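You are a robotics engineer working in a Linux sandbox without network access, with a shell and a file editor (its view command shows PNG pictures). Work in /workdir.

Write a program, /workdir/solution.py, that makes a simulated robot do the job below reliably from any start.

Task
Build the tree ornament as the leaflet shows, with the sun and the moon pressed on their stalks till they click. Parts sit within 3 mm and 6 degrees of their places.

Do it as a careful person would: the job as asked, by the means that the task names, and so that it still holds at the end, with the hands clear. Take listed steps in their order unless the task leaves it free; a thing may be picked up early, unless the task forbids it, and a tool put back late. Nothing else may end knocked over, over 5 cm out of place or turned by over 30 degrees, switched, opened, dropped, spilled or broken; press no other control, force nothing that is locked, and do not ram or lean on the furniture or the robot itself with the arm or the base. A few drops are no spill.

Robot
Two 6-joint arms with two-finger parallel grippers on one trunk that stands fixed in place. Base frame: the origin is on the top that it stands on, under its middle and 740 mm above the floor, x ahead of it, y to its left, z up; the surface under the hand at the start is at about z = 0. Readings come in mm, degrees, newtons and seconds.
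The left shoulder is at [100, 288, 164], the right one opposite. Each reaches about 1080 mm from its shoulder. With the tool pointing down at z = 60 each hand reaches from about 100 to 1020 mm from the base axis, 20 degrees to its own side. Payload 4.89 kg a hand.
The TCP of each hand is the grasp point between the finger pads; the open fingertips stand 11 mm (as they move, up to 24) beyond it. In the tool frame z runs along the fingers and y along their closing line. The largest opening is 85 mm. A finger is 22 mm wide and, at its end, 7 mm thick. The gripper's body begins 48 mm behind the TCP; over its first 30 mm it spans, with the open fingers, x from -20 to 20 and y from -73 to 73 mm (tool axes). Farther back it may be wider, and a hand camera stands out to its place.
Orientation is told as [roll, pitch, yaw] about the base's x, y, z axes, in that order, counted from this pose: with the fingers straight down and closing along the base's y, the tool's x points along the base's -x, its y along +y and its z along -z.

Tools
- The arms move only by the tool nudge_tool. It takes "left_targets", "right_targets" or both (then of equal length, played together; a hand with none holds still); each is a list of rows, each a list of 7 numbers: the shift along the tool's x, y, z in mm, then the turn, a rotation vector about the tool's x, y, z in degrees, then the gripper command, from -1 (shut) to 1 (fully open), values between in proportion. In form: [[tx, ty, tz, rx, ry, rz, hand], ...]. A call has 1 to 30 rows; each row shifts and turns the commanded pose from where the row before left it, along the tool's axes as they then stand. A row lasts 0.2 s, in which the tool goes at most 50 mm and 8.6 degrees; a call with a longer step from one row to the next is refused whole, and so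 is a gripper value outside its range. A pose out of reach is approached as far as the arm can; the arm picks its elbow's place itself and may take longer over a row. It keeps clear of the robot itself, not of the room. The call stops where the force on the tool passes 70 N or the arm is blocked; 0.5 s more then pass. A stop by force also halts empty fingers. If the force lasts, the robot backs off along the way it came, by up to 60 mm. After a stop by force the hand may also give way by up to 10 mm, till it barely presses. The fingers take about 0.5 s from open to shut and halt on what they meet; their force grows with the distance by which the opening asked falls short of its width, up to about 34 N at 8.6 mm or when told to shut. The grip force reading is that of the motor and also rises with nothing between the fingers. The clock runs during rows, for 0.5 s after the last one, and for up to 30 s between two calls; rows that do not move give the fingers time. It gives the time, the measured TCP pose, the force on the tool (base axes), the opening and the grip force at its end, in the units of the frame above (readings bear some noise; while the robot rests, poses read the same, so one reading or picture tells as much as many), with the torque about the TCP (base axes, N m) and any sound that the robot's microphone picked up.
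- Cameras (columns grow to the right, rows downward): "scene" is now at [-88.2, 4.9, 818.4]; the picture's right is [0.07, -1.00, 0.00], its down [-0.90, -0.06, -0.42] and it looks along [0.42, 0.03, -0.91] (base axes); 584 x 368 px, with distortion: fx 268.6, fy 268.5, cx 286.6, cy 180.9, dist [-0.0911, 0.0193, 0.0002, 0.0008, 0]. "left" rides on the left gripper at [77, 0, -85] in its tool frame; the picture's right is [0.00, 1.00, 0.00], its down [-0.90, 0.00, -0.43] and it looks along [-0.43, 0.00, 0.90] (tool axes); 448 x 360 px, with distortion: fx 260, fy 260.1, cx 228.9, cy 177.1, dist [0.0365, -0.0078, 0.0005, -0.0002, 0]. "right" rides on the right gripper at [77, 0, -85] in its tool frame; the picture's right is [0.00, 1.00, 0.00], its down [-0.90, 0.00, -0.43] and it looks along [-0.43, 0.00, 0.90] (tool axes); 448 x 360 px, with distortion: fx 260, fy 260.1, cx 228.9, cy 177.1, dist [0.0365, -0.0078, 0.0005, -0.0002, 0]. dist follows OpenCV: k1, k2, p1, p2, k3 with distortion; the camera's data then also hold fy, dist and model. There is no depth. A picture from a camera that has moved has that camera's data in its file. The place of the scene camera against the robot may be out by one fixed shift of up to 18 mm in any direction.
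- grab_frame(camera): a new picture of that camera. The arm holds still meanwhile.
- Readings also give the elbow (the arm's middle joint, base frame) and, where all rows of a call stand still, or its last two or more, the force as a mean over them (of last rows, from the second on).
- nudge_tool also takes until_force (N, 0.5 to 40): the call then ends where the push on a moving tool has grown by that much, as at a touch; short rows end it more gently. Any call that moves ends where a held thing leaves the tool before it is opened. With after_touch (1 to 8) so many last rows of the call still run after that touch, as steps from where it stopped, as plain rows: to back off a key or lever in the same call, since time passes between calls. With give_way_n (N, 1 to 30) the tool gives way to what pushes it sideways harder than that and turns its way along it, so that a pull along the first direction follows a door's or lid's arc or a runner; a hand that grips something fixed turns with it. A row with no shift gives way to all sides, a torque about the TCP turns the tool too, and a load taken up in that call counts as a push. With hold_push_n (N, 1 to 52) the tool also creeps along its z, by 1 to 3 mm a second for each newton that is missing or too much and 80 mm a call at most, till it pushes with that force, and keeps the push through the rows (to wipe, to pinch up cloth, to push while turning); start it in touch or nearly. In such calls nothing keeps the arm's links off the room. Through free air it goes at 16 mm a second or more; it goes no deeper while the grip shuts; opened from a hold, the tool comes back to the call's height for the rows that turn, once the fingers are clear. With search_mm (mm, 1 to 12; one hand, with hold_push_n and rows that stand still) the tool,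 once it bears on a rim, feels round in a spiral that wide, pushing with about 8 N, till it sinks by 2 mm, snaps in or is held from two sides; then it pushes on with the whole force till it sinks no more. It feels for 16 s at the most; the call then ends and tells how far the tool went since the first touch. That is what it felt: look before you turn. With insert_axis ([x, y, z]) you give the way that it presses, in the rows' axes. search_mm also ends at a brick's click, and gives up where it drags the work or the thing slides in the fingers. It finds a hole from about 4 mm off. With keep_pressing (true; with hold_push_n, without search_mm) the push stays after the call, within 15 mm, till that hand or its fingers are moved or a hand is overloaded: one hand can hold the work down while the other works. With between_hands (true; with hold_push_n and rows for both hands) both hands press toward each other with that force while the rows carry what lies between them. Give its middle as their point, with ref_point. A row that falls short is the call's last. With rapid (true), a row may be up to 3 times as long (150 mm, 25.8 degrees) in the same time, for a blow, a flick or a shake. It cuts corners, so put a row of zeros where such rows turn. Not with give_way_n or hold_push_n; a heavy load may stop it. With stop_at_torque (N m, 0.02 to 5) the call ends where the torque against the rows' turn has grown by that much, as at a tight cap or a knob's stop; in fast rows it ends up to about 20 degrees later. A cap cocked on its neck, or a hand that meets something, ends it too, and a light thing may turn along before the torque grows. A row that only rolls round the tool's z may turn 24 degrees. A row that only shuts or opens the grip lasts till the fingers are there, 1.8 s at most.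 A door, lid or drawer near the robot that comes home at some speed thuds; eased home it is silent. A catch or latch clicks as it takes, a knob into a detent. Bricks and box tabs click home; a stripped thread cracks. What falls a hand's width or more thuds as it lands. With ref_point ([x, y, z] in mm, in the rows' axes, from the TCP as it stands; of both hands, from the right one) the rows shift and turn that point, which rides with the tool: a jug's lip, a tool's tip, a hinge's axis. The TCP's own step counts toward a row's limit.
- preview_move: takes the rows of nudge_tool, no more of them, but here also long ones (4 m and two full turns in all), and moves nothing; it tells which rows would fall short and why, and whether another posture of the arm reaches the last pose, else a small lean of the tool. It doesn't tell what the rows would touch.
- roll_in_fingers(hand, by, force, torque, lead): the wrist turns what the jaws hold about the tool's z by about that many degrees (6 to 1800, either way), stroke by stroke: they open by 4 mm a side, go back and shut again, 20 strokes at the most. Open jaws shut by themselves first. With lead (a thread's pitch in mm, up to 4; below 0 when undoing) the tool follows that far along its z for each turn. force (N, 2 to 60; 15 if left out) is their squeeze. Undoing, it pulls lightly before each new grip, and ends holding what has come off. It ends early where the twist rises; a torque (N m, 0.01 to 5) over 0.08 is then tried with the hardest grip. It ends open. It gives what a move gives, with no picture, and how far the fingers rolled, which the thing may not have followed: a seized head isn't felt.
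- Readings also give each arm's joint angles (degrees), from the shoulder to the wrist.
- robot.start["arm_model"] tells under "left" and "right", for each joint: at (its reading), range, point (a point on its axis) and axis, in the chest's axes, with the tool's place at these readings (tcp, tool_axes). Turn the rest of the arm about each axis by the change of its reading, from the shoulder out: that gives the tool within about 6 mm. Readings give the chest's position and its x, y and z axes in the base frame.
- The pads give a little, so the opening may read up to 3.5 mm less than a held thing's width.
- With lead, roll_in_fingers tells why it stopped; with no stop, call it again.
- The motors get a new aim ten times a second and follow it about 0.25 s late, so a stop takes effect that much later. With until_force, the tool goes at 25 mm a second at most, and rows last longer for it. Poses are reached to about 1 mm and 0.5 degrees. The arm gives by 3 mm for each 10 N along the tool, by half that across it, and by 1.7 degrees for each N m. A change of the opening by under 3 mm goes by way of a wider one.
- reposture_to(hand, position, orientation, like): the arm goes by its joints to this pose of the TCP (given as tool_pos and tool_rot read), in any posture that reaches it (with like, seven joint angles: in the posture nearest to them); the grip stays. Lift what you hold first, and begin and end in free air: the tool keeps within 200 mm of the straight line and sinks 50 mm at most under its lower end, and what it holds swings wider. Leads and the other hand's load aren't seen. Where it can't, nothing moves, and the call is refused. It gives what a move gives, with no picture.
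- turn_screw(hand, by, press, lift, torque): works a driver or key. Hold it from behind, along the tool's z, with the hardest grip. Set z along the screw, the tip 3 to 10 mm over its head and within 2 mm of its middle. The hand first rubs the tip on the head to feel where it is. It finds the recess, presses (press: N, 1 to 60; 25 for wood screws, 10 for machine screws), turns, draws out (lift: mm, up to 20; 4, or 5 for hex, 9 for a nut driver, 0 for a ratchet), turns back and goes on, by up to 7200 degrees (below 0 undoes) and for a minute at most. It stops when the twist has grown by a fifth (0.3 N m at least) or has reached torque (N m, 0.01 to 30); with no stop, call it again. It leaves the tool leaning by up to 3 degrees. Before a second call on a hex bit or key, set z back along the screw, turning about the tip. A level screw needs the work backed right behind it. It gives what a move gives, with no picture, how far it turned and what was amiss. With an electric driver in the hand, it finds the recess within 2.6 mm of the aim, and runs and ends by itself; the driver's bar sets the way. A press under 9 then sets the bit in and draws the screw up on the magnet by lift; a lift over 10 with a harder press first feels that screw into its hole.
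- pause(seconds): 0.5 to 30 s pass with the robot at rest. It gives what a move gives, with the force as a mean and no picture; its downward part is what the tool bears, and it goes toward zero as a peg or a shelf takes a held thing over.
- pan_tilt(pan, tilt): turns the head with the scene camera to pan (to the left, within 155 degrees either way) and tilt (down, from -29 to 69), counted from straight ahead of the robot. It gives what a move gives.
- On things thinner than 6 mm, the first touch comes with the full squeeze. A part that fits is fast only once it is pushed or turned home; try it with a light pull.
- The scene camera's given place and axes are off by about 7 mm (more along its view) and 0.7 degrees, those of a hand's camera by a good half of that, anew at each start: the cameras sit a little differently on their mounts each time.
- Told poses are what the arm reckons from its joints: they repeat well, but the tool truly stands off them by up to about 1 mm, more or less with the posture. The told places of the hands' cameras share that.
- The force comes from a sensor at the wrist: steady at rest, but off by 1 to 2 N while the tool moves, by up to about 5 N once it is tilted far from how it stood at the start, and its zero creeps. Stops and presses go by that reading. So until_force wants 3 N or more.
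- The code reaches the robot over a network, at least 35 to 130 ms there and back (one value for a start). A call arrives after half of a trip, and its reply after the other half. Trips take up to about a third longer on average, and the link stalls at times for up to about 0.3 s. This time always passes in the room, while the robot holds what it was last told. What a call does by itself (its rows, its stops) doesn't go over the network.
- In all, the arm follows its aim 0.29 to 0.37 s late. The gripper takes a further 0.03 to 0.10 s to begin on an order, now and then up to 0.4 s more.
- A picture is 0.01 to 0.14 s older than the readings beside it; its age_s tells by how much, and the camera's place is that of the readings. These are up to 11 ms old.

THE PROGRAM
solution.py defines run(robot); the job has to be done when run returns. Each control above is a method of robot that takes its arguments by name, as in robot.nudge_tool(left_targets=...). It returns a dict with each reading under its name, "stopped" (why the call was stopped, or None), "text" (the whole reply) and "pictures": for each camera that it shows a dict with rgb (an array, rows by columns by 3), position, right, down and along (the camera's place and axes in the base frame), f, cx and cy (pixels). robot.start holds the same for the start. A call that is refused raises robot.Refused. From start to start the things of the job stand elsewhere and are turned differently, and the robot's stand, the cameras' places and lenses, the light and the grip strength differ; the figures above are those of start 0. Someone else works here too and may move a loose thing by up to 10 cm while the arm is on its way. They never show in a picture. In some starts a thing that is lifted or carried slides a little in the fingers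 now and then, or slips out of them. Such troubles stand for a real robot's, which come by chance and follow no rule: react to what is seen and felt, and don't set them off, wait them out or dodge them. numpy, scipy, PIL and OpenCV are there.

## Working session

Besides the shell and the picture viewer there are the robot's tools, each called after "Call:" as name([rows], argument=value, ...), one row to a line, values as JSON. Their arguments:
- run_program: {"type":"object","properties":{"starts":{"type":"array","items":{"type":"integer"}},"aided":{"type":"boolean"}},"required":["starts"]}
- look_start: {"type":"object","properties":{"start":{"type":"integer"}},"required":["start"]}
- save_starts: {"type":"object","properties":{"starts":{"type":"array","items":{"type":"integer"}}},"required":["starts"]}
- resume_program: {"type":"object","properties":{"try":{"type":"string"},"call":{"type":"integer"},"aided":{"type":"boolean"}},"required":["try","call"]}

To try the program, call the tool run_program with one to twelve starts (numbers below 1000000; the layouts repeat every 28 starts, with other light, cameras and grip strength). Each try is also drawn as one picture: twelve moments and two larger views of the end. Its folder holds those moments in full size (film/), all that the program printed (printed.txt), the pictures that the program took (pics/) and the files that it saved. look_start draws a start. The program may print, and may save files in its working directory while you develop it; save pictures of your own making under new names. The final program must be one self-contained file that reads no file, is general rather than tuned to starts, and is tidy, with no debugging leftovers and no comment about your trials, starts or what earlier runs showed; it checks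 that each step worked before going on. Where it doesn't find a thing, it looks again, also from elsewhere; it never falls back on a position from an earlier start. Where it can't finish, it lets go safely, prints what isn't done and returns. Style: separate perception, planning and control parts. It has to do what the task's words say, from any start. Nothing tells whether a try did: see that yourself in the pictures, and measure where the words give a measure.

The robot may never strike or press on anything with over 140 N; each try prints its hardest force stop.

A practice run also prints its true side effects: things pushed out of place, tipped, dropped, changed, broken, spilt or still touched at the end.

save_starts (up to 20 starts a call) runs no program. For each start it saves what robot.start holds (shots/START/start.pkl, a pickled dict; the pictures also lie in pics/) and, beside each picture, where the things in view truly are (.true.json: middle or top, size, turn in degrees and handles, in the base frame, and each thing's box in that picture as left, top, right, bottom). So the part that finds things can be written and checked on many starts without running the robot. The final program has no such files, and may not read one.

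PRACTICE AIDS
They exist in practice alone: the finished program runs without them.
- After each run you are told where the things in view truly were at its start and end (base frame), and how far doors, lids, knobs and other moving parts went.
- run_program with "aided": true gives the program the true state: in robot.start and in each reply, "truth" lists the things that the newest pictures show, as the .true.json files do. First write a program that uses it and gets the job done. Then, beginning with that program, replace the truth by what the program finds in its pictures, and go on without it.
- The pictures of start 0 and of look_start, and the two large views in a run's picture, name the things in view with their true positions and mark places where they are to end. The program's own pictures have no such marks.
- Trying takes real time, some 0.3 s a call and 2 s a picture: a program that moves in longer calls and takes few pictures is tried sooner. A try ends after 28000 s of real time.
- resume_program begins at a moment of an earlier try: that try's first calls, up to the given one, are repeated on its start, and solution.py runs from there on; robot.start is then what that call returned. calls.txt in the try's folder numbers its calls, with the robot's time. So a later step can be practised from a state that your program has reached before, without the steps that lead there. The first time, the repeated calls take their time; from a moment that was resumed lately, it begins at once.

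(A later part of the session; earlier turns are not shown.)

```bash
cd /workdir; wc -l src/*.py; cat dev/build.sh; cat src/a_geometry.py src/b_kit.py src/c_body.py
```

```text
  175 src/a_geometry.py
  368 src/b_kit.py
  108 src/c_body.py
  260 src/d_perception.py
  209 src/e_planning.py
  150 src/f_control.py
  369 src/g_job.py
 1639 total
#!/bin/bash
cd /workdir; python - "$@" <<'P'
import glob,sys
s='\n\n\n'.join(open(f).read().strip('\n') for f in sorted(glob.glob('src/*.py')))+'\n'
if sys.argv[1:]!=['final']: s+=open('dev/wrap.py').read()+''.join(open(f).read() for f in sys.argv[1:])
compile(s,'x','exec'); open('solution.py','w').write(s); print(s.count('\n'),'lines')
P
"""Builds the tree ornament in the leaflet's order: stalks, sun and moon, wooden halves, resin halves.

Sections: geometry, the kit, the robot's body, perception, planning, control, the job.
Lengths are in mm, angles in degrees, forces in N. A pose is a 4 x 4 matrix, in the robot's base
frame unless said otherwise.
"""
from contextlib import suppress
from dataclasses import dataclass
from itertools import chain

import cv2
import numpy as np
from numpy.linalg import inv, norm
from scipy.ndimage import map_coordinates
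from scipy.optimize import least_squares
from scipy.sparse.csgraph import dijkstra
from scipy.spatial import KDTree
from scipy.spatial.transform import Rotation


class Setback(Exception):
    """A step did not work; it may work after a new look."""


# ======================================================================================
# Geometry
# ======================================================================================

X, Y, Z = np.eye(3)
ALL_ROUND = np.arange(0, 360, 15)
CHANCE = np.random.default_rng(0)


def unit(vector):
    return vector / (norm(vector, axis=-1, keepdims=True) + 1e-12)


def shift(offset):
    """The pose (or poses) that moves by an offset."""
    offset = np.asarray(offset, float)
    pose = np.tile(np.eye(4), offset.shape[:-1] + (1, 1))
    pose[..., :3, 3] = offset
    return pose


def raised(pose, height):
    return shift(height * Z) @ pose


def turn(axis, angle=1.0):
    """The pose (or poses) that turns by the rotation vector axis * angle."""
    vector = np.asarray(angle, float)[..., None] * axis
    pose = shift(np.zeros(vector.shape))
    pose[..., :3, :3] = Rotation.from_rotvec(vector, degrees=True).as_matrix()
    return pose


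def turn_onto(source, target):
    """The shortest turn that takes one direction to another."""
    axis = np.cross(source, target)
    return turn(unit(axis) if norm(axis) > 1e-9 else X, angle_between(source, target))


def angle_between(a, b):
    return np.degrees(np.arccos(np.clip(np.sum(unit(a) * unit(b), axis=-1), -1, 1)))


def place(pose):
    return pose[..., :3, 3]


def z_axis(pose):
    return pose[..., :3, 2]


def bearing(azimuth, slant):
    """The direction that leans from straight up by a slant, toward an azimuth."""
    return z_axis(turn(Z, azimuth) @ turn(Y, slant))


def attitude(pose):
    """A pose without its shift."""
    return shift(-place(pose)) @ pose


def rotation_vector(pose):
    return Rotation.from_matrix(pose[..., :3, :3]).as_rotvec(degrees=True)


def apply(pose, points):
    """Points (n x 3) carried by a pose, or by each of several poses."""
    return np.asarray(points, float) @ np.swapaxes(pose[..., :3, :3], -1, -2) + pose[..., None, :3, 3]


def ring(radius, count):
    """Points and tangents round a circle in the x-y plane."""
    angle = np.arange(count) * 2 * np.pi / count
    spokes = np.c_[np.cos(angle), np.sin(angle), np.zeros(count)]
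    return radius * spokes, np.cross(Z, spokes)


def stroke(a, b, spacing):
    """Points and tangents along a straight line."""
    count = max(1, round(norm(b - a) / spacing))
    return np.linspace(a, b, count + 2)[1:-1], np.tile(unit(b - a), (count, 1))


def joined(curves):
    return tuple(np.vstack(arrays) for arrays in zip(*curves))


def border(corners, spacing):
    """Points and tangents along the sides of a closed polygon."""
    return joined(stroke(a, b, spacing) for a, b in zip(corners, np.roll(corners, -1, axis=0)))


def rectangle(middle, half_x, half_y):
    return np.array([(-1, -1, 0), (1, -1, 0), (1, 1, 0), (-1, 1, 0)]) * (half_x, half_y, 0) + middle


@dataclass
class Solid:
    """A box, swollen on all sides by a radius: a block, a capsule or a sphere."""
    pose: np.ndarray
    half: np.ndarray
    radius: float = 0.0

    def at(self, pose):
        return Solid(pose @ self.pose, self.half, self.radius)

    def local(self, points):
        return (points - place(self.pose)) @ self.pose[:3, :3]

    def distance(self, points):
        beyond = np.maximum(np.abs(self.local(points)) - self.half, 0)
        return np.sqrt(np.einsum("...i,...i", beyond, beyond)) - self.radius

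    def hides(self, eye, points):
        """Whether the box round this solid cuts the line from the eye to each point."""
        start = self.local(eye)
        span = self.local(points) - start + 1e-9
        size = self.half + self.radius
        near, far = (-size - start) / span, (size - start) / span
        enters, leaves = np.minimum(near, far).max(axis=-1), np.maximum(near, far).min(axis=-1)
        return (enters > 0) & (enters < np.minimum(leaves, 0.995))


def block(low, high, radius=0.0):
    low, high = np.array(low, float), np.array(high, float)
    return Solid(shift((low + high) / 2), (high - low) / 2, radius)


def capsule(a, b, radius):
    a, b = np.array(a, float), np.array(b, float)
    return Solid(shift((a + b) / 2) @ turn_onto(Z, b - a), Z * norm(b - a) / 2, radius)


def hidden(solids, eye, points):
    covered = np.zeros(np.broadcast_shapes(np.shape(eye), np.shape(points))[:-1], bool)
    for solid in solids:
        covered |= solid.hides(eye, points)
    return covered


def gap_to(solids, centres, radii):
    """The least distance between any solid and any sphere, for each set of spheres."""
    return np.min([(solid.distance(centres) - radii).min(axis=-1) for solid in solids], axis=0)


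def segment_distance(points, a, b):
    span = b - a
    share = np.sum((points - a) * span, axis=-1) / np.sum(span * span, axis=-1)
    return norm(points - a - np.clip(share, 0, 1)[..., None] * span, axis=-1)


# ======================================================================================
# The kit
# ======================================================================================

# Lowest and highest hue, saturation and brightness (1 is the picture's median).
ORANGE = (17, 0.68, 0.5), (33, 1.0, 99)
WHITE = (0, 0.0, 0.95), (360, 0.2, 99)
BLUE = (205, 0.35, 0.3), (245, 1.0, 99)
WALNUT = (-50, 0.1, 0.1), (-6, 1.0, 1.4)        # its hue is counted from that of the other woods
GREEN = (60, 0.2, 0.1), (175, 1.0, 99)
TEAL = (130, 0.25, 0.1), (205, 1.0, 99)
SHADED = (0, 0.3, 0.05), (360, 1.0, 0.6)        # the sides of any standing part

BOARD_TOP, MAT_TOP, BASE_TOP = 14.0, 15.5, 40.0
HOLE_DEPTH, HOLDER_HEIGHT = 15.0, 16.0
MAST_FOOT = 85.0        # no part lies this near the robot's middle
SUN_HOLE, MOON_HOLE = (42, 48), (42, -48)
SHORT_SLOT, LEFT_SLOT, RIGHT_SLOT = (-26, 0), (-18, 95), (-18, -95)


class Shape:
    """How a kind of thing looks and how much room it takes, in its own frame."""
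    solids = []
    colour = None
    lying = np.eye(4)       # its pose when it lies on a surface at height 0
    patch = None            # the flat polygon that shows its colour when it lies
    grain = 3.0             # how finely that patch has to be sought
    yaws = range(-45, 46, 3)        # how it may be turned when it lies
    agreement = 0.75        # the share of its outline that must lie on edges in a picture

    def outline(self, eye):
        """Points and tangents of the edges that show from a place."""
        raise NotImplementedError

    def probes(self):
        """Points just inside and just outside the border of the patch."""
        points, tangents = border(self.patch, 3 * self.grain)
        normal = unit(np.cross(self.patch, np.roll(self.patch, -1, axis=0)).sum(axis=0))
        outward = 1.6 * self.grain * np.cross(tangents, normal)
        return points - outward, points + outward


class Board(Shape):
    solids = [block((-145, -330, 0), (145, 330, BOARD_TOP)), block((-95, -160, 0), (95, 160, MAT_TOP))]

    def outline(self, eye):
        return joined([border(rectangle(BOARD_TOP * Z, 145, 330), 16),
                       border(rectangle(MAT_TOP * Z, 95, 160), 8)])


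class Base(Shape):
    solids = [block((-62, -145, MAT_TOP), (30, 145, BASE_TOP)), block((0, -120, MAT_TOP), (66, 120, BASE_TOP))]
    colour = BLUE
    patch = rectangle(BASE_TOP * Z, 42, 142)
    grain = 5.0

    def outline(self, eye):
        half = np.c_[[(-62, 125), (-40, 145), (25, 140), (66, 100)], np.full(4, BASE_TOP)]
        rim, tangents = ring(6.25, 16)
        holes = [(rim + (*hole, BASE_TOP), tangents) for hole in (SUN_HOLE, MOON_HOLE)]
        slots = [border(rectangle((*slot, BASE_TOP), 3.3, 12.3), 3.5)
                 for slot in (SHORT_SLOT, LEFT_SLOT, RIGHT_SLOT)]
        return joined([border(np.vstack([half, half[::-1] * (1, -1, 1)]), 5), *holes, *slots])


class Leaflet(Shape):
    """A sheet that leans back from its lower edge."""
    solids = [block((0, -210, -200), (300, 210, 0), 8).at(turn(Y, -63))]
    colour = WHITE
    patch = apply(turn(Y, -63), rectangle(149 * X, 149, 210))
    grain = 7.0


class Piece(Shape):
    """The shape of a part that is picked up and pushed into its seat along its -z."""
    width = 0.0             # between the fingers
    depth = 0.0             # how far it travels from the first touch till it is seated
    turns = (0,)            # turns about its z that leave it the same
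    agreement = 0.5
    middle = np.zeros(3)
    spheres = None          # rows of x, y, z, radius that cover it

    def grasps(self, pose):
        """Kinds of grasp, each a width and poses of the point between the fingertips. The first
        kind takes the part from its upper end; the others take it crosswise when it has fallen."""
        raise NotImplementedError

    def sightlines(self, pose):
        """Directions from which its edges show well."""
        return bearing(ALL_ROUND, 45)

    def lookalikes(self, pose):
        """A pose, and those in which the shape looks nearly the same."""
        return [pose]


def leaning(yaws, leans):
    """Attitudes of a gripper that points down, leans about its closing line and yaws."""
    return np.reshape(turn(Z, yaws)[:, None] @ turn(Y, np.add(leans, 180)), (-1, 4, 4))


def reaching(heights, attitudes, depths):
    """Poses that aim at points of the z axis, in each attitude, and pass them by each depth."""
    poses = shift(np.outer(heights, Z))[:, None, None] @ attitudes[:, None] @ shift(np.outer(depths, Z))
    return poses.reshape(-1, 4, 4)


class Half(Piece):
    """Half a tree: a plate in the y-z plane with its foot at the origin."""
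    width = 6.0
    turns = (0, 180)
    lying = shift(3 * Z) @ turn(Y, 90)
    holder = block((-15, -30, 0), (15, 30, HOLDER_HEIGHT))

    def __init__(self, colour, profile, grip_height, depth):
        self.colour, self.grip_height, self.depth = colour, grip_height, depth
        side = np.c_[np.zeros(len(profile)), profile]
        self.patch = np.vstack([side, side[::-1] * (1, -1, 1)])
        self.middle = side[:, 2].max() / 2 * Z
        branches = [b[1:] for a, b, c in zip(side, side[1:], side[2:]) if b[1] > max(a[1], c[1])]
        self.corners = [(12, branches[0][1] - 20), (12, 2), *branches]      # where it can be taken by its edges
        self.solids = [block((-3, -max(a[1], b[1]), a[2]), (3, max(a[1], b[1]), b[2]))
                       for a, b in zip(side, side[1:]) if b[2] > a[2]]
        self.spheres = np.insert(border(self.patch, 12)[0], 3, 4, axis=1)

    def outline(self, eye):
        points, tangents = border(self.patch, 4)
        rim = np.sum(np.cross(tangents, X) * unit(eye - points), axis=1) > 0.15
        near = np.sign(eye[0]) * self.width / 2 * X
        face = ~rim | (self.colour is not WALNUT)       # dark wood shows no edge between rim and face
        return joined([(points[face] + near, tangents[face]), (points[rim] - near, tangents[rim])])

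    def grasps(self, pose):
        yield self.width, pose @ reaching(self.grip_height, leaning((90, 270), range(-40, 41, 10)), 0)
        onto_edge = leaning((90, 270), np.r_[-120:-69:10, 70:121:10])
        yield self.width, pose @ reaching(np.arange(0, self.grip_height - 18, 6), onto_edge, (-4, 2, 8))
        for half_width, height in self.corners:
            for slant in (0, 15, -15, 30, -30, 45, -45):
                attitudes = leaning((-10, 0, 10, 170, 180, 190), (90 + slant, -90 - slant))
                depths = np.arange(-0.5, 7, 0.5) - 11 * np.tan(np.radians(abs(slant)))      # a pad's corner dips
                yield 2 * half_width, pose @ reaching(height + np.arange(-6, 7, 4), attitudes, depths)

    def sightlines(self, pose):
        directions = super().sightlines(pose)
        return directions[np.abs(directions @ pose[:3, 0]) > 0.45]


class Stalk(Piece):
    """A rod with its foot at the origin and a brass pin at its upper end."""
    PIN = 9.0
    width = 12.0
    depth = HOLE_DEPTH
    turns = range(0, 360, 30)
    colour = WALNUT
    lying = shift(6 * Z) @ turn(Y, 90)
    holder = block((-17, -17, 0), (17, 17, HOLDER_HEIGHT))

    def __init__(self, length):
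        self.shoulder = length - self.PIN
        self.middle = length / 2 * Z
        self.patch = np.array([(0, 6, 0), (0, 6, self.shoulder), (0, -6, self.shoulder), (0, -6, 0)])
        self.solids = [capsule(6 * Z, (length - 6) * Z, 6)]
        self.spheres = np.insert(np.linspace(6 * Z, (length - 6) * Z, 12), 3, 6, axis=1)

    def outline(self, eye):
        away = -unit(eye * (1, 1, 0))
        across = np.cross(away, Z)
        side = [(6, 0), (6, self.shoulder)], [(2.8, self.shoulder + 2), (2.8, self.shoulder + 6.5)]
        curves = [stroke(*(way * radius * across + height * Z for radius, height in line), spacing)
                  for way in (-1, 1) for line, spacing in zip(side, (4, 1.5))]
        for radius, height, facing in ((6, 0, -1), (6, self.shoulder, 1), (1.6, self.shoulder + self.PIN, 1)):
            rim, tangents = ring(radius, 20)
            shows = rim @ away * (eye[2] - height) * facing > 0
            curves.append((rim[shows] + height * Z, tangents[shows]))
        return joined(curves)

    def grasps(self, pose):
        yield self.width, pose @ reaching(self.shoulder - 25, leaning(self.turns, range(-36, 37, 12)), (14, -2))
        crosswise = leaning(range(0, 360, 4), (-90, 90))
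        yield self.width, pose @ reaching(np.linspace(-3, self.shoulder + 3, 19), crosswise, np.arange(1.5, 8))

    def sightlines(self, pose):
        """A lying stalk is seen lengthwise, since it then covers its own shadow."""
        directions = super().sightlines(pose)
        return directions[np.abs(directions @ np.cross(z_axis(pose), Z)) < 0.2]

    def lookalikes(self, pose):
        return [pose, pose @ shift(self.shoulder * Z) @ turn(X, 180)]


class Ball(Piece):
    """A sphere about the origin, with a flat on its -z side that bears the socket."""
    depth = Stalk.PIN
    turns = ALL_ROUND
    yaws = (0,)

    def __init__(self, colour, radius, flat):
        self.colour, self.radius, self.flat, self.width = colour, radius, flat, 2 * radius
        self.agreement = 0.62 if colour is WHITE else 0.5       # many other things are white
        self.lying = shift((radius + flat) / 2 * Z)
        self.patch = ring(radius, 16)[0]
        self.solids = [Solid(np.eye(4), np.zeros(3), radius)]
        self.spheres = np.array([[0, 0, 0, radius]])

    def outline(self, eye):
        share = (self.radius / norm(eye)) ** 2
        points, tangents = ring(self.radius * np.sqrt(1 - share), 60)
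        facing = turn_onto(Z, eye)
        return apply(facing, points) + share * eye, apply(facing, tangents)

    def grasps(self, pose):
        """Deep grasps from straight above, and a random choice of others for tight places."""
        deepest = self.flat - 4.5
        low, high = (0, -35, -65, -4, 4), (360, 35, 65, 4, deepest)
        yaw, roll, lean, aside, reach = CHANCE.uniform(low, high, (12000, 5)).T
        others = turn(Z, yaw) @ turn(X, roll) @ turn(Y, 180 + lean) @ shift(np.outer(aside, X) + np.outer(reach, Z))
        grasps = np.vstack([leaning(range(0, 360, 10), (0,)) @ shift(deepest * Z), others])
        yield self.width, shift(place(pose)) @ grasps[np.abs(grasps[:, :3, 1] @ z_axis(pose)) < 0.6]


TALL_TIERS = np.array([(12, 18), (33, 18), (21.5, 49), (27.8, 49), (15.7, 78.3), (21.3, 78.3)])
SHORT_TIERS = np.array([(12, 18), (28, 18), (18.3, 37.6), (23.5, 37.6), (13.3, 56), (18.2, 56)])
RESIN_FOOT = [(3.3, 3), (4.8, 0), (12, 0)]
TALL_WOOD = Half(WALNUT, [(12, 0), *(TALL_TIERS + (0, HOLE_DEPTH)), (16.2, 104), (3.3, 104), (3.3, 63)],
                 grip_height=72, depth=HOLE_DEPTH)
SHORT_WOOD = Half(WALNUT, [(12, 0), *(SHORT_TIERS + (0, HOLE_DEPTH)), (13.8, 78), (3.3, 78), (3.3, 48)],
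                  grip_height=47, depth=HOLE_DEPTH)
GREEN_RESIN = Half(GREEN, [(3.3, 48.5), *RESIN_FOOT, *TALL_TIERS, (3.6, 115)], grip_height=93, depth=89)
TEAL_RESIN = Half(TEAL, [(3.3, 33.8), *RESIN_FOOT, *SHORT_TIERS, (3.2, 80)], grip_height=66.5, depth=63)
LONG_STALK, SHORT_STALK = Stalk(144), Stalk(104)
SUN, MOON = Ball(ORANGE, 19, 16), Ball(WHITE, 14, 12)


@dataclass(eq=False)
class Thing:
    name: str
    shape: Shape
    pose: np.ndarray = None     # None while its place is unknown

    def solids(self):
        return [] if self.pose is None else [solid.at(self.pose) for solid in self.shape.solids]


@dataclass(eq=False)
class Part(Thing):
    seat: np.ndarray = None     # where it belongs, in the frame of the ornament's base
    holder: np.ndarray = None   # where it comes from, in the frame of the board
    stalk: Thing = None         # what a ball is pressed on
    stands_in: Thing = None     # the board till it is taken, the base once it is seated
    last_place: np.ndarray = None       # where a search for it begins
    clicked: bool = False

    def is_loose_ball(self):
        return isinstance(self.shape, Ball) and not self.clicked


def parts_in_order():
    """The parts in the order of the leaflet's steps."""
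    def planted(name, shape, hole, holder):
        return Part(name, shape, seat=shift((*hole, BASE_TOP - HOLE_DEPTH)), holder=shift((*holder, BOARD_TOP)))

    def pinned(name, shape, stalk):
        return Part(name, shape, seat=stalk.seat @ shift((stalk.shape.shoulder + shape.flat) * Z), stalk=stalk)

    def crossed(name, shape, wood, holder):
        seat = wood.seat @ shift(HOLE_DEPTH * Z) @ turn(Z, 90)
        return Part(name, shape, seat=seat, holder=shift((*holder, BOARD_TOP)))

    long = planted("long stalk", LONG_STALK, SUN_HOLE, (-40, -295))
    short = planted("short stalk", SHORT_STALK, MOON_HOLE, (-40, 295))
    middle = planted("short wooden half", SHORT_WOOD, SHORT_SLOT, (-90, 210))
    right = planted("right wooden half", TALL_WOOD, RIGHT_SLOT, (5, 210))
    left = planted("left wooden half", TALL_WOOD, LEFT_SLOT, (100, 210))
    return [short, long, pinned("moon", MOON, short), pinned("sun", SUN, long), middle, right, left,
            crossed("teal resin half", TEAL_RESIN, middle, (-90, -210)),
            crossed("left resin half", GREEN_RESIN, left, (5, -210)),
            crossed("right resin half", GREEN_RESIN, right, (100, -210))]


def table_grid(spacing):
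    return np.mgrid[-150:800:spacing, -650:650:spacing, 0:1].reshape(3, -1).T


class World:
    """What is known about the things on the table."""
    TABLE = block((-2000, -2000, -100), (2000, 2000, 0))
    # In the board's frame: where parts can lie; the wall and the corner where other things are kept;
    # places where a ball can be set down, and where a long part can; places to look round for a lost part.
    WORK_AREA = block((-420, -530, -50), (410, 580, 150))
    OUT_OF_BOUNDS = [block((415, -2000, 0), (1000, 2000, 2000)), block((200, 320, 0), (415, 1000, 110))]
    SPARE_SPOTS = [(-25, 48, 0), (-25, -48, 0), (-115, 0, 0), (120, 100, 0), (120, -100, 0)]
    SPARE_STRIPS = [(-110, 0, BOARD_TOP), (110, 0, BOARD_TOP), (90, 420, 0), (90, -420, 0)]
    SEARCH_SPOTS = [(0, 190, 0), (0, -190, 0), (-170, 0, 0), (170, 0, 0), (60, 380, 0), (60, -380, 0)]

    def __init__(self):
        self.board = Thing("parts board", Board())
        self.base = Thing("ornament base", Base())
        self.leaflet = Thing("leaflet", Leaflet())
        self.parts = parts_in_order()
        for part in self.parts:
            part.stands_in = None if part.holder is None else self.board

    def move(self, thing, pose):
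        """Gives a thing a new pose. The parts that stand in it go along."""
        for part in self.parts:
            if part.stands_in is thing:
                part.pose = pose @ (part.holder if thing is self.board else inv(thing.pose) @ part.pose)
        thing.pose = pose

    def holder(self, part):
        return self.board.pose @ part.holder

    def seat(self, part):
        """Where a part belongs. A ball's seat follows the lean of its stalk."""
        seat = self.base.pose @ part.seat
        if part.stalk is None:
            return seat
        on_stalk = part.stalk.pose @ inv(part.stalk.seat) @ part.seat
        return raised(on_stalk, place(seat - on_stalk)[2])

    def sits(self, part):
        """Whether a part, as last measured, is in its seat."""
        seat = self.seat(part)
        offset = apply(part.pose - seat, [part.shape.middle])[0]
        if isinstance(part.shape, Ball):
            return part.clicked and norm(offset) < 5
        return norm(offset[:2]) < 3.5 and offset[2] < 3 and angle_between(z_axis(part.pose), z_axis(seat)) < 6

    def solids(self, *without):
        things = [thing for thing in (self.board, self.base, self.leaflet, *self.parts) if thing not in without]
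        fixtures = [part.shape.holder.at(part.holder) for part in self.parts if part.holder is not None]
        solids = [self.TABLE, *(solid for thing in things for solid in thing.solids())]
        if self.board.pose is not None:
            solids += [solid.at(self.board.pose) for solid in fixtures + self.OUT_OF_BOUNDS]
        return solids

    def surface(self, spacing):
        """A grid of points on the surfaces where a part can lie."""
        grid = table_grid(spacing)
        grid[:, 2] = self.ground(grid)
        inside = self.WORK_AREA.at(self.board.pose).distance(grid) == 0
        return grid[inside & (norm(grid, axis=1) > MAST_FOOT)]

    def stands_true(self, part):
        """Whether a part stands upright. A ball does if it lies as low as only its flat allows."""
        height = place(part.pose)[2] - self.ground(place(part.pose))
        return z_axis(part.pose) @ Z > 0.98 and (part.stalk is None or height < place(part.shape.lying)[2])

    def spare_spots(self):
        spots = apply(self.board.pose, self.SPARE_SPOTS)
        return np.c_[spots[:, :2], self.ground(spots)]

    def resting_places(self, part, lying):
        """Where a long part can be left: standing in its holder, or lying just over a spare strip."""
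        if not lying:
            return self.holder(part)
        strips = shift(self.SPARE_STRIPS)[:, None] @ turn(Z, (90, 270))
        return raised(self.board.pose @ strips @ part.shape.lying @ shift(-part.shape.middle), 10)

    def ground(self, points):
        """The height of the surface under each point."""
        heights = np.zeros(np.shape(points)[:-1])
        for solid in self.board.solids() + self.base.solids():
            over = np.all(np.abs(solid.local(points)[..., :2]) < solid.half[:2], axis=-1)
            heights = np.maximum(heights, over * (place(solid.pose)[2] + solid.half[2]))
        return heights


# ======================================================================================
# The robot's body
# ======================================================================================

HANDS = ("right", "left")
POINTING_DOWN = turn(Y, 180)
WIDE_OPEN = 85.0
CAMERA_PLACE = np.array([77.0, 0, -85])
CLEAR_SIGHT = unit(np.array([-0.30, 0, 0.95]))      # a line of sight that passes the fingers
MAST = [capsule((0, 0, -20), (0, 0, 25), 52), capsule((0, 0, 40), (0, 0, 70), 42),
        block((-120, -28, 85), (76, 28, 112)), capsule((0, 0, 100), (-165, 0, 800), 22),
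        block((-200, -60, 760), (-40, 60, 900))]


def fingertip(opening):
    """How far the fingertips stand beyond the TCP."""
    return np.sqrt(57.0 ** 2 - (opening / 2 - 5) ** 2) - 32.2


def gripper_spheres(opening):
    """Rows of x, y, z, radius in the tool frame that cover the gripper and its camera."""
    pad, tip = opening / 2, fingertip(opening)
    knuckle = np.linspace((pad + 22, tip - 52), (55 + opening / 14, tip - 95), 4)
    finger = [(x, pad + 3.7, tip - 3, 4) for x in (-8, 0, 8)]
    finger += [(x, pad + 6.7, tip - back, 7.5) for x in (-5, 5) for back in (12, 21, 30, 39)]
    finger += [(x, y, z, 12.5) for x in (-7, 7) for y, z in [(pad + 9, tip - 50), *knuckle]]
    body = [(0, y, -70, 22) for y in (-22, 0, 22)] + [(0, 0, z, 41) for z in (-114, -140, -170)]
    fittings = [(79, 0, -97, 24), (52, 0, -115, 13), (-40, 0, -102, 28)]
    return np.vstack([finger, np.array(finger) * (1, -1, 1, 1), body, fittings])


class Kinematics:
    """One six-joint arm in its elbow-up posture. All methods work on arrays of postures."""
    UPPER_ARM, FOREARM, WRIST_SIDE, WRIST, HAND = 425.0, 392.0, 134.0, 100.0, 242.0
    SPHERES = (2, 4, 4, 10, 4, 12, 5, 5, 4)     # how many cover each link
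    LOW = np.array([-120.0, -85, 15, -20, 22, -171])
    HIGH = np.array([130.0, 100, 157, 215, 158, 171])

    def __init__(self, hand, readings):
        self.side = 1 if hand == "right" else -1
        self.shoulder = np.add(readings["arm_model"][hand]["point"][0], readings["chest position"])

    def _wrist_frame(self, heading, pitch, roll):
        return turn(Z, heading) @ turn(Y, pitch) @ turn(X, roll) @ POINTING_DOWN

    def _on_housing(self, joints, points):
        """Where points of the drum at the upper arm's root are; their y runs along its axis."""
        pan, lift = np.atleast_2d(joints).T[:2]
        return apply(shift(self.shoulder) @ turn(Z, self.side * pan) @ turn(Y, lift), points * (1, self.side, 1))

    def keels(self, joints):
        """Points on the two edges under that drum, which pass just over the shortest parts."""
        return self._on_housing(joints, np.array([(x, y, -65.5) for x in (-25, 25) for y in range(155, 206, 5)]))

    def forward(self, joints):
        """The tool's poses, and the links from the foot out as capsules (end, end, radius)."""
        pan, lift, elbow, bend, twist, spin = np.atleast_2d(joints).T
        heading = turn(Z, self.side * pan)
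        inward = self.side * heading[:, :3, 1]
        upper, fore, link = (z_axis(heading @ turn(Y, angle))
                             for angle in (lift, lift + elbow, lift + elbow - bend + 90))
        shoulder = np.broadcast_to(self.shoulder, inward.shape)
        knee = shoulder + self.UPPER_ARM * upper
        cuff = knee + self.FOREARM * fore
        wrist = cuff + self.WRIST_SIDE * inward + self.WRIST * link
        tool = self._wrist_frame(self.side * pan, lift + elbow - bend, self.side * (90 - twist))
        tool = shift(wrist + self.HAND * z_axis(tool)) @ tool @ turn(Z, self.side * spin)
        links = [(shoulder - 150 * Z, shoulder - 105 * Z, 76),
                 (shoulder - 100 * Z, shoulder + 20 * Z, 60),
                 (shoulder + 38 * inward, shoulder + 158 * inward, 60),
                 (shoulder + 138 * inward, knee + 138 * inward, 50),
                 (knee + 27 * inward, knee + 147 * inward, 55),
                 (knee + 7 * inward, cuff + 7 * inward, 38),
                 (cuff - 13 * inward, cuff + 127 * inward, 40),
                 (wrist - 120 * link, wrist, 40),
                 (wrist - 20 * z_axis(tool), wrist + 60 * z_axis(tool), 40)]
        return tool, links

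    def inverse(self, tools):
        """Joint angles for the tool's poses, and which of them the joints allow."""
        tools = np.reshape(tools, (-1, 4, 4))
        x, y, z = (place(tools) - self.HAND * z_axis(tools) - self.shoulder).T
        out = np.sqrt(np.maximum(x * x + y * y - self.WRIST_SIDE ** 2, 0))
        heading = np.degrees(np.arctan2(y, x) - self.side * np.arctan2(self.WRIST_SIDE, out))
        along = z_axis(turn(Z, -heading) @ tools)
        roll = np.degrees(np.arcsin(np.clip(along[:, 1], -1, 1)))
        pitch = np.arctan2(-along[:, 0], -along[:, 2])
        reach, height = out - self.WRIST * np.cos(pitch), z + self.WRIST * np.sin(pitch)
        a, b = self.UPPER_ARM, self.FOREARM
        elbow = np.arccos(np.clip((reach ** 2 + height ** 2 - a * a - b * b) / (2 * a * b), -1, 1))
        lift = np.arctan2(reach, height) - np.arctan2(b * np.sin(elbow), a + b * np.cos(elbow))
        lift, elbow, pitch = np.degrees([lift, elbow, pitch])
        rest = inv(self._wrist_frame(heading, pitch, roll)) @ tools
        spin = np.degrees(np.arctan2(rest[:, 1, 0], rest[:, 0, 0]))
        joints = np.c_[self.side * heading, lift, elbow, lift + elbow - pitch,
                       90 - self.side * roll, self.side * spin]
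        ahead_of_mast = x + self.shoulder[0] > -50
        return joints, ahead_of_mast & (out > 70) & np.all((joints > self.LOW) & (joints < self.HIGH), axis=1)

    def spheres(self, joints, carried):
        """Spheres that cover the links and what the tool carries (spheres in its frame)."""
        tool, links = self.forward(joints)
        groups = [(np.linspace(a, b, count, axis=1), radius) for (a, b, radius), count in zip(links, self.SPHERES)]
        groups.insert(3, (self._on_housing(joints, ring(38, 12)[0][:, (0, 2, 1)] + 187 * Y), 19))
        groups.append((apply(tool, carried[:, :3]), carried[:, 3]))
        return np.hstack([np.insert(centres, 3, radii, axis=2) for centres, radii in groups])
```

```bash
cd /workdir; cat src/d_perception.py
```

```text
# ======================================================================================
# Perception
# ======================================================================================

# How far a pose may be off: along x, y, z and about x, y, z.
FIXED = np.zeros(6)
HAND_MOUNT = np.array([3, 3, 4, 0.5, 0.5, 0.5])
SCENE_MOUNT = np.array([12, 12, 12, 0.7, 0.7, 0.7])
SPOTTED = np.array([7, 7, 1.5, 0.2, 0.2, 3])
MEASURED = np.array([1.5, 1.5, 1, 0.1, 0.1, 0.5])
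STANDING = np.array([0.7, 0.7, 0.5, 1.5, 1.5, 1])
INSERTED = np.array([1, 1, 2.5, 1, 1, 1])
LYING = np.array([6, 6, 1.5, 0, 0, 0])
DISTURBED = np.array([4, 4, 4, 4, 4, 4])
DISPLAYED = np.array([5, 0.3, 5, 0.2, 5, 0.2])


def nudged(pose, change):
    """A pose shifted and turned about its own origin by six numbers (or by each row of such)."""
    return shift(place(pose) + change[..., :3]) @ turn(change[..., 3:]) @ attitude(pose)


def sample(image, pixels):
    """An image's values at an array of pixel positions."""
    pixels = np.asarray(pixels, np.float32)
    return cv2.remap(image, pixels[..., 0], pixels[..., 1], cv2.INTER_LINEAR)


class View:
    """A picture with its camera's pose. The robot's own body, as spheres, hides parts of it."""
    FAINTEST_EDGE, CLEAR_EDGE = 4.0, 15.0

    def __init__(self, picture, mount, robot_spheres):
        self.told = shift(picture["position"])
        axes = np.c_[picture["right"], picture["down"], picture["along"]]
        self.told[:3, :3] = Rotation.from_matrix(axes).as_matrix()
        self.mount = mount
        self.focal = np.array([picture["f"], picture.get("fy", picture["f"])])
        self.centre = np.array([picture["cx"], picture["cy"]])
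        self.lens = picture.get("dist", np.zeros(5))
        self.image = cv2.GaussianBlur(np.asarray(picture["rgb"], np.float32), (0, 0), 0.6)
        self.size = np.array(self.image.shape[1::-1])
        self.spheres = robot_spheres[norm(robot_spheres[:, :3] - self.eye, axis=1) > robot_spheres[:, 3] + 10]
        across, down = (cv2.Sobel(self.image, -1, *order) / 8 for order in ((1, 0), (0, 1)))
        products = np.stack([across * across, across * down, down * down], axis=-1).sum(axis=2)
        self.slopes = cv2.GaussianBlur(products, (0, 0), 0.7)

    @property
    def eye(self):
        return place(self.told @ self.mount)

    def project(self, points):
        local = apply(inv(self.told @ self.mount), points)
        x, y = np.clip(np.moveaxis(local[..., :2] / np.maximum(local[..., 2:], 1e-3), -1, 0), -1.5, 1.5)
        k1, k2, p1, p2, k3 = self.lens
        r2 = x * x + y * y
        radial = 1 + r2 * (k1 + r2 * (k2 + r2 * k3))
        return self.centre + self.focal * np.stack([x * radial + 2 * p1 * x * y + p2 * (r2 + 2 * x * x),
                                                    y * radial + 2 * p2 * x * y + p1 * (r2 + 2 * y * y)], axis=-1)

    def project_edges(self, pose, points, tangents):
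        """Where edge points fall in the picture, and the edge's normals there."""
        pixels = self.project(apply(pose, points))
        along = unit(self.project(apply(pose, points + 0.1 * tangents)) - pixels)
        return pixels, along[..., ::-1] * (-1, 1)

    def shows(self, points, solids):
        """Which points are in the picture, with neither the robot nor a solid in front of them."""
        pixels = self.project(points)
        framed = np.all((pixels > 4) & (pixels < self.size - 5), axis=1)
        centres, radii = self.spheres[:, :3] - self.eye, 1.15 * self.spheres[:, 3]
        along = unit(points - self.eye) @ centres.T
        between = (along > 0) & (along < norm(points - self.eye, axis=1)[:, None])
        struck = between & (np.sum(centres ** 2, axis=1) - along ** 2 < radii ** 2)
        return framed & ~struck.any(axis=1) & ~hidden(solids, self.eye, points)

    def coloured(self, colour):
        """An image that is 1 where the picture has a colour and 0 elsewhere."""
        hsv = cv2.cvtColor(self.image, cv2.COLOR_RGB2HSV)
        hue, _, brightness = np.moveaxis(hsv, -1, 0)
        brightness /= np.median(brightness)
        if colour is WALNUT:
            hue[:] = (hue - np.median(hue[(hue > 15) & (hue < 55)]) + 180) % 360 - 180
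        return np.float32(np.all((hsv >= colour[0]) & (hsv <= colour[1]), axis=2))

    def visible_outline(self, shape, pose, solids):
        points, tangents = shape.outline(apply(inv(pose), [self.eye])[0])
        shown = self.shows(apply(pose, points), solids)
        return points[shown], tangents[shown]

    def rough_pose(self, shape, pose, slack, solids):
        """The pose within the slack whose outline runs best along edges, by a narrowing random search."""
        points, tangents = self.visible_outline(shape, pose, solids)
        if len(points) == 0:
            return pose
        every = 1 + len(points) // 120
        chance, best = np.random.default_rng(0), np.zeros(6)
        for spread in (1.2, 0.6, 0.3, 0.1):
            trials = np.vstack([best, best + spread * chance.normal(size=(700, 6))])
            pixels, normals = self.project_edges(nudged(pose, trials * slack), points[::every], tangents[::every])
            u, v = np.moveaxis(normals, -1, 0)
            squares = np.sum(sample(self.slopes, pixels) * np.stack([u * u, 2 * u * v, v * v], axis=-1), axis=-1)
            support = np.tanh(np.sqrt(np.abs(squares)) / self.CLEAR_EDGE).mean(axis=1)
            best = trials[np.argmax(support - 0.004 * np.sum(trials ** 2, axis=1))]
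        return nudged(pose, best * slack)

    def match_edges(self, shape, pose, solids, reach):
        """For the outline's points, the nearest strong edges in the picture, to a part of a pixel."""
        points, tangents = self.visible_outline(shape, pose, solids)
        pixels, normals = self.project_edges(pose, points, tangents)
        if len(points) == 0:
            return Matches(self, points, pixels, normals, 0)
        steps = np.arange(-reach - 1, reach + 1.01, 0.25)
        lines = pixels[:, None] + steps[:, None] * normals[:, None]
        aside = (normals[:, ::-1] * (-1, 1))[:, None]
        profile = np.mean([sample(self.image, lines + k * aside) for k in (-1, 0, 1)], axis=0)
        slope = norm(profile[:, 6:] - profile[:, :-6], axis=2) / 1.5
        before, here, after = slope[:, :-2], slope[:, 1:-1], slope[:, 2:]
        offsets = steps[4:-4] + 0.125 * (before - after) / np.minimum(before - 2 * here + after, -1e-6)
        peaks = (here >= before) & (here >= after) & (here > self.FAINTEST_EDGE)
        chosen = np.argmax(peaks * here * np.exp(-0.5 * (steps[4:-4] / reach) ** 2), axis=1)
        edges = pixels + offsets[np.arange(len(points)), chosen, None] * normals
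        found = peaks.any(axis=1)
        return Matches(self, points[found], edges[found], normals[found], len(points))


@dataclass
class Matches:
    """Points of an outline and the edges in one view that they were paired with."""
    view: View
    points: np.ndarray
    edges: np.ndarray
    normals: np.ndarray
    sought: int

    def misses(self, pose):
        return np.sum((self.view.project(apply(pose, self.points)) - self.edges) * self.normals, axis=1)


def fit_outline(views, shape, pose, slack, solids, mount_slack=FIXED):
    """The pose that lays a shape's outline on the views' edges, and the share of it that agrees.

    Each view may be off by a pixel or so, as the arm's told poses are. With a mount slack, the
    views' common camera mount is fitted too and left in the views.
    """
    mounts = [view.mount for view in views]

    def misses(change, matches):
        for view, mount in zip(views, mounts):
            view.mount = nudged(mount, change[6:12] * mount_slack)
        moved = nudged(pose, change[:6] * slack)
        return np.concatenate([match.misses(moved) + match.normals @ (0.5 * drift)
                               for match, drift in zip(matches, change[12:].reshape(-1, 2))])

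    def costs(change, matches, scale):
        pixels = misses(change, matches)
        return np.r_[np.sign(pixels) * scale * np.sqrt(np.log1p((pixels / scale) ** 2)), 0.7 * change]

    change = np.zeros(12 + 2 * len(views))
    guesses = [view.rough_pose(shape, pose, slack + mount_slack + MEASURED / 2, solids) for view in views]
    for reach, scale in ((3, 3.0), (2, 0.8), (1.5, 0.5)):
        matches = [view.match_edges(shape, guess, solids, reach) for view, guess in zip(views, guesses)]
        change = least_squares(costs, change, args=(matches, scale), ftol=1e-3, max_nfev=20).x
        agreeing = np.sum(np.abs(misses(change, matches)) < 0.8)
        guesses = [nudged(pose, change[:6] * slack)] * len(views)
    return guesses[0], agreeing / max(sum(match.sought for match in matches), 20)


def spot(view, shape, solids, surface=table_grid):
    """Up to three poses, the likeliest first, in which a view shows the shape's coloured patch."""
    mask = view.coloured(shape.colour)
    inner, outer = (apply(shape.lying, points) for points in shape.probes())
    middle = inner.mean(axis=0)
    places = surface(shape.grain) + middle * Z
    columns, rows = np.clip(view.project(places), 0, view.size - 1).astype(int).T
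    places = places[cv2.dilate(mask, np.ones((5, 5)))[rows, columns] > 0]
    places = places[view.shows(places, solids)]
    if len(places) == 0:
        return []
    scores = []
    for yaw in shape.yaws:
        inside, outside = (sample(mask, view.project(places[:, None] + apply(turn(Z, yaw), points - middle)))
                           for points in (inner, outer))
        scores.append(inside.mean(axis=1) - 1.5 * outside.mean(axis=1))
    scores, poses = np.array(scores), []
    while len(poses) < 3 and scores.max() > 0.5:
        row, column = np.unravel_index(scores.argmax(), scores.shape)
        near = norm(places - places[column], axis=1) < norm(outer - middle, axis=1).max()
        centre = places[near & (scores[row] > 0.95 * scores.max())].mean(axis=0)
        poses.append(shift(centre) @ turn(Z, shape.yaws[row]) @ shift(-middle) @ shape.lying)
        scores[:, near] = 0
    return poses


def visual_hull(views, colour, points, solids, known):
    """For each point of a 2-d array, how well the views agree that something of a colour is there.
    A view has no say where a solid hides the point, or where a known one lies behind it."""
    masks = [np.maximum(view.coloured(colour), view.coloured(SHADED)) for view in views]
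    votes = np.array([sample(mask, view.project(points)) for view, mask in zip(views, masks)])
    likely = votes.sum(axis=0) > 1.2
    points = points[likely]
    say = np.array([view.shows(points, solids) & ~hidden(known, view.eye, 3 * points - 2 * view.eye) for view in views])
    hull = np.zeros(likely.shape)
    hull[likely] = np.sum(votes[:, likely] * say, axis=0) / np.maximum(say.sum(axis=0), 2.5)
    return hull ** 2


def evolve(poses, score):
    """The best pose that random steps lead to from many poses, the worst of which drop out in each round."""
    scores = score(poses)
    for spread in np.geomspace(6, 0.3, 150):
        steps = CHANCE.normal(0, spread, (2, len(poses), 3))
        trials = poses @ shift(steps[0]) @ turn(3.3 * steps[1])
        results = score(trials)
        better = results > scores
        poses[better], scores[better] = trials[better], results[better]
        kept = np.argsort(-scores)[:int(0.975 * len(poses))]
        poses, scores = poses[kept], scores[kept]
    return poses[0]


def locate(views, shape, centre, solids, known):
    """A few poses near a place, the likeliest first, in which the views show a part, however it rests."""
    cell, size = 3.0, (134, 134, 64)
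    corner = (centre - cell * size[0] / 2) * (1, 1, 0)
    points = corner + cell * np.moveaxis(np.indices(size), 0, -1)
    hull = visual_hull(views, shape.colour, points.reshape(size[0], -1, 3), solids, known).reshape(size)
    probes = np.array(shape.probes()) - shape.middle

    def contrast(poses):
        cells = np.moveaxis(apply(poses[:, None], probes) - corner, -1, 0) / cell
        return map_coordinates(hull, cells, order=1).mean(axis=2) @ (1, -0.8)

    for _ in range(5):
        if hull.max() > 0.6:
            seeds = shift(CHANCE.choice(points[hull > 0.6], 5000)) @ turn(CHANCE.uniform(-180, 180, (5000, 3)))
            pose = evolve(seeds, contrast) @ shift(-shape.middle)
            yield pose
            hull[gap_to([solid.at(pose) for solid in shape.solids], points[..., None, :], 0) < 10] = 0


def find_socket(views, ball, centre, solids):
    """The direction from a ball's centre to its socket, or None where no view shows the dark hole."""
    directions = unit(np.random.default_rng(0).normal(size=(20000, 3)))
    across = unit(np.cross(directions, X))
    spokes = ring(1, 8)[0][:, :2] @ np.stack([across, np.cross(directions, across)], axis=1)
    mouths = centre + ball.flat * directions
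    darkness, weights = [], []
    for view in views:
        grey = view.image.max(axis=2)
        hole, flat = (sample(grey, view.project(mouths[:, None] + radius * spokes)) for radius in (1.8, 4.8))
        darkness.append(1 - hole.mean(axis=1) / (flat.min(axis=1) + 1))
        facing = np.maximum(np.sum(directions * unit(view.eye - mouths), axis=1) - 0.33, 0)
        telling = facing > 0
        facing[telling] *= view.shows(mouths[telling], solids)
        weights.append(facing)
    score = np.sum(np.multiply(darkness, weights), axis=0) / (np.sum(weights, axis=0) + 0.02)
    return unit(directions[score > 0.8 * score.max()].mean(axis=0)) if score.max() > 0.35 else None
```

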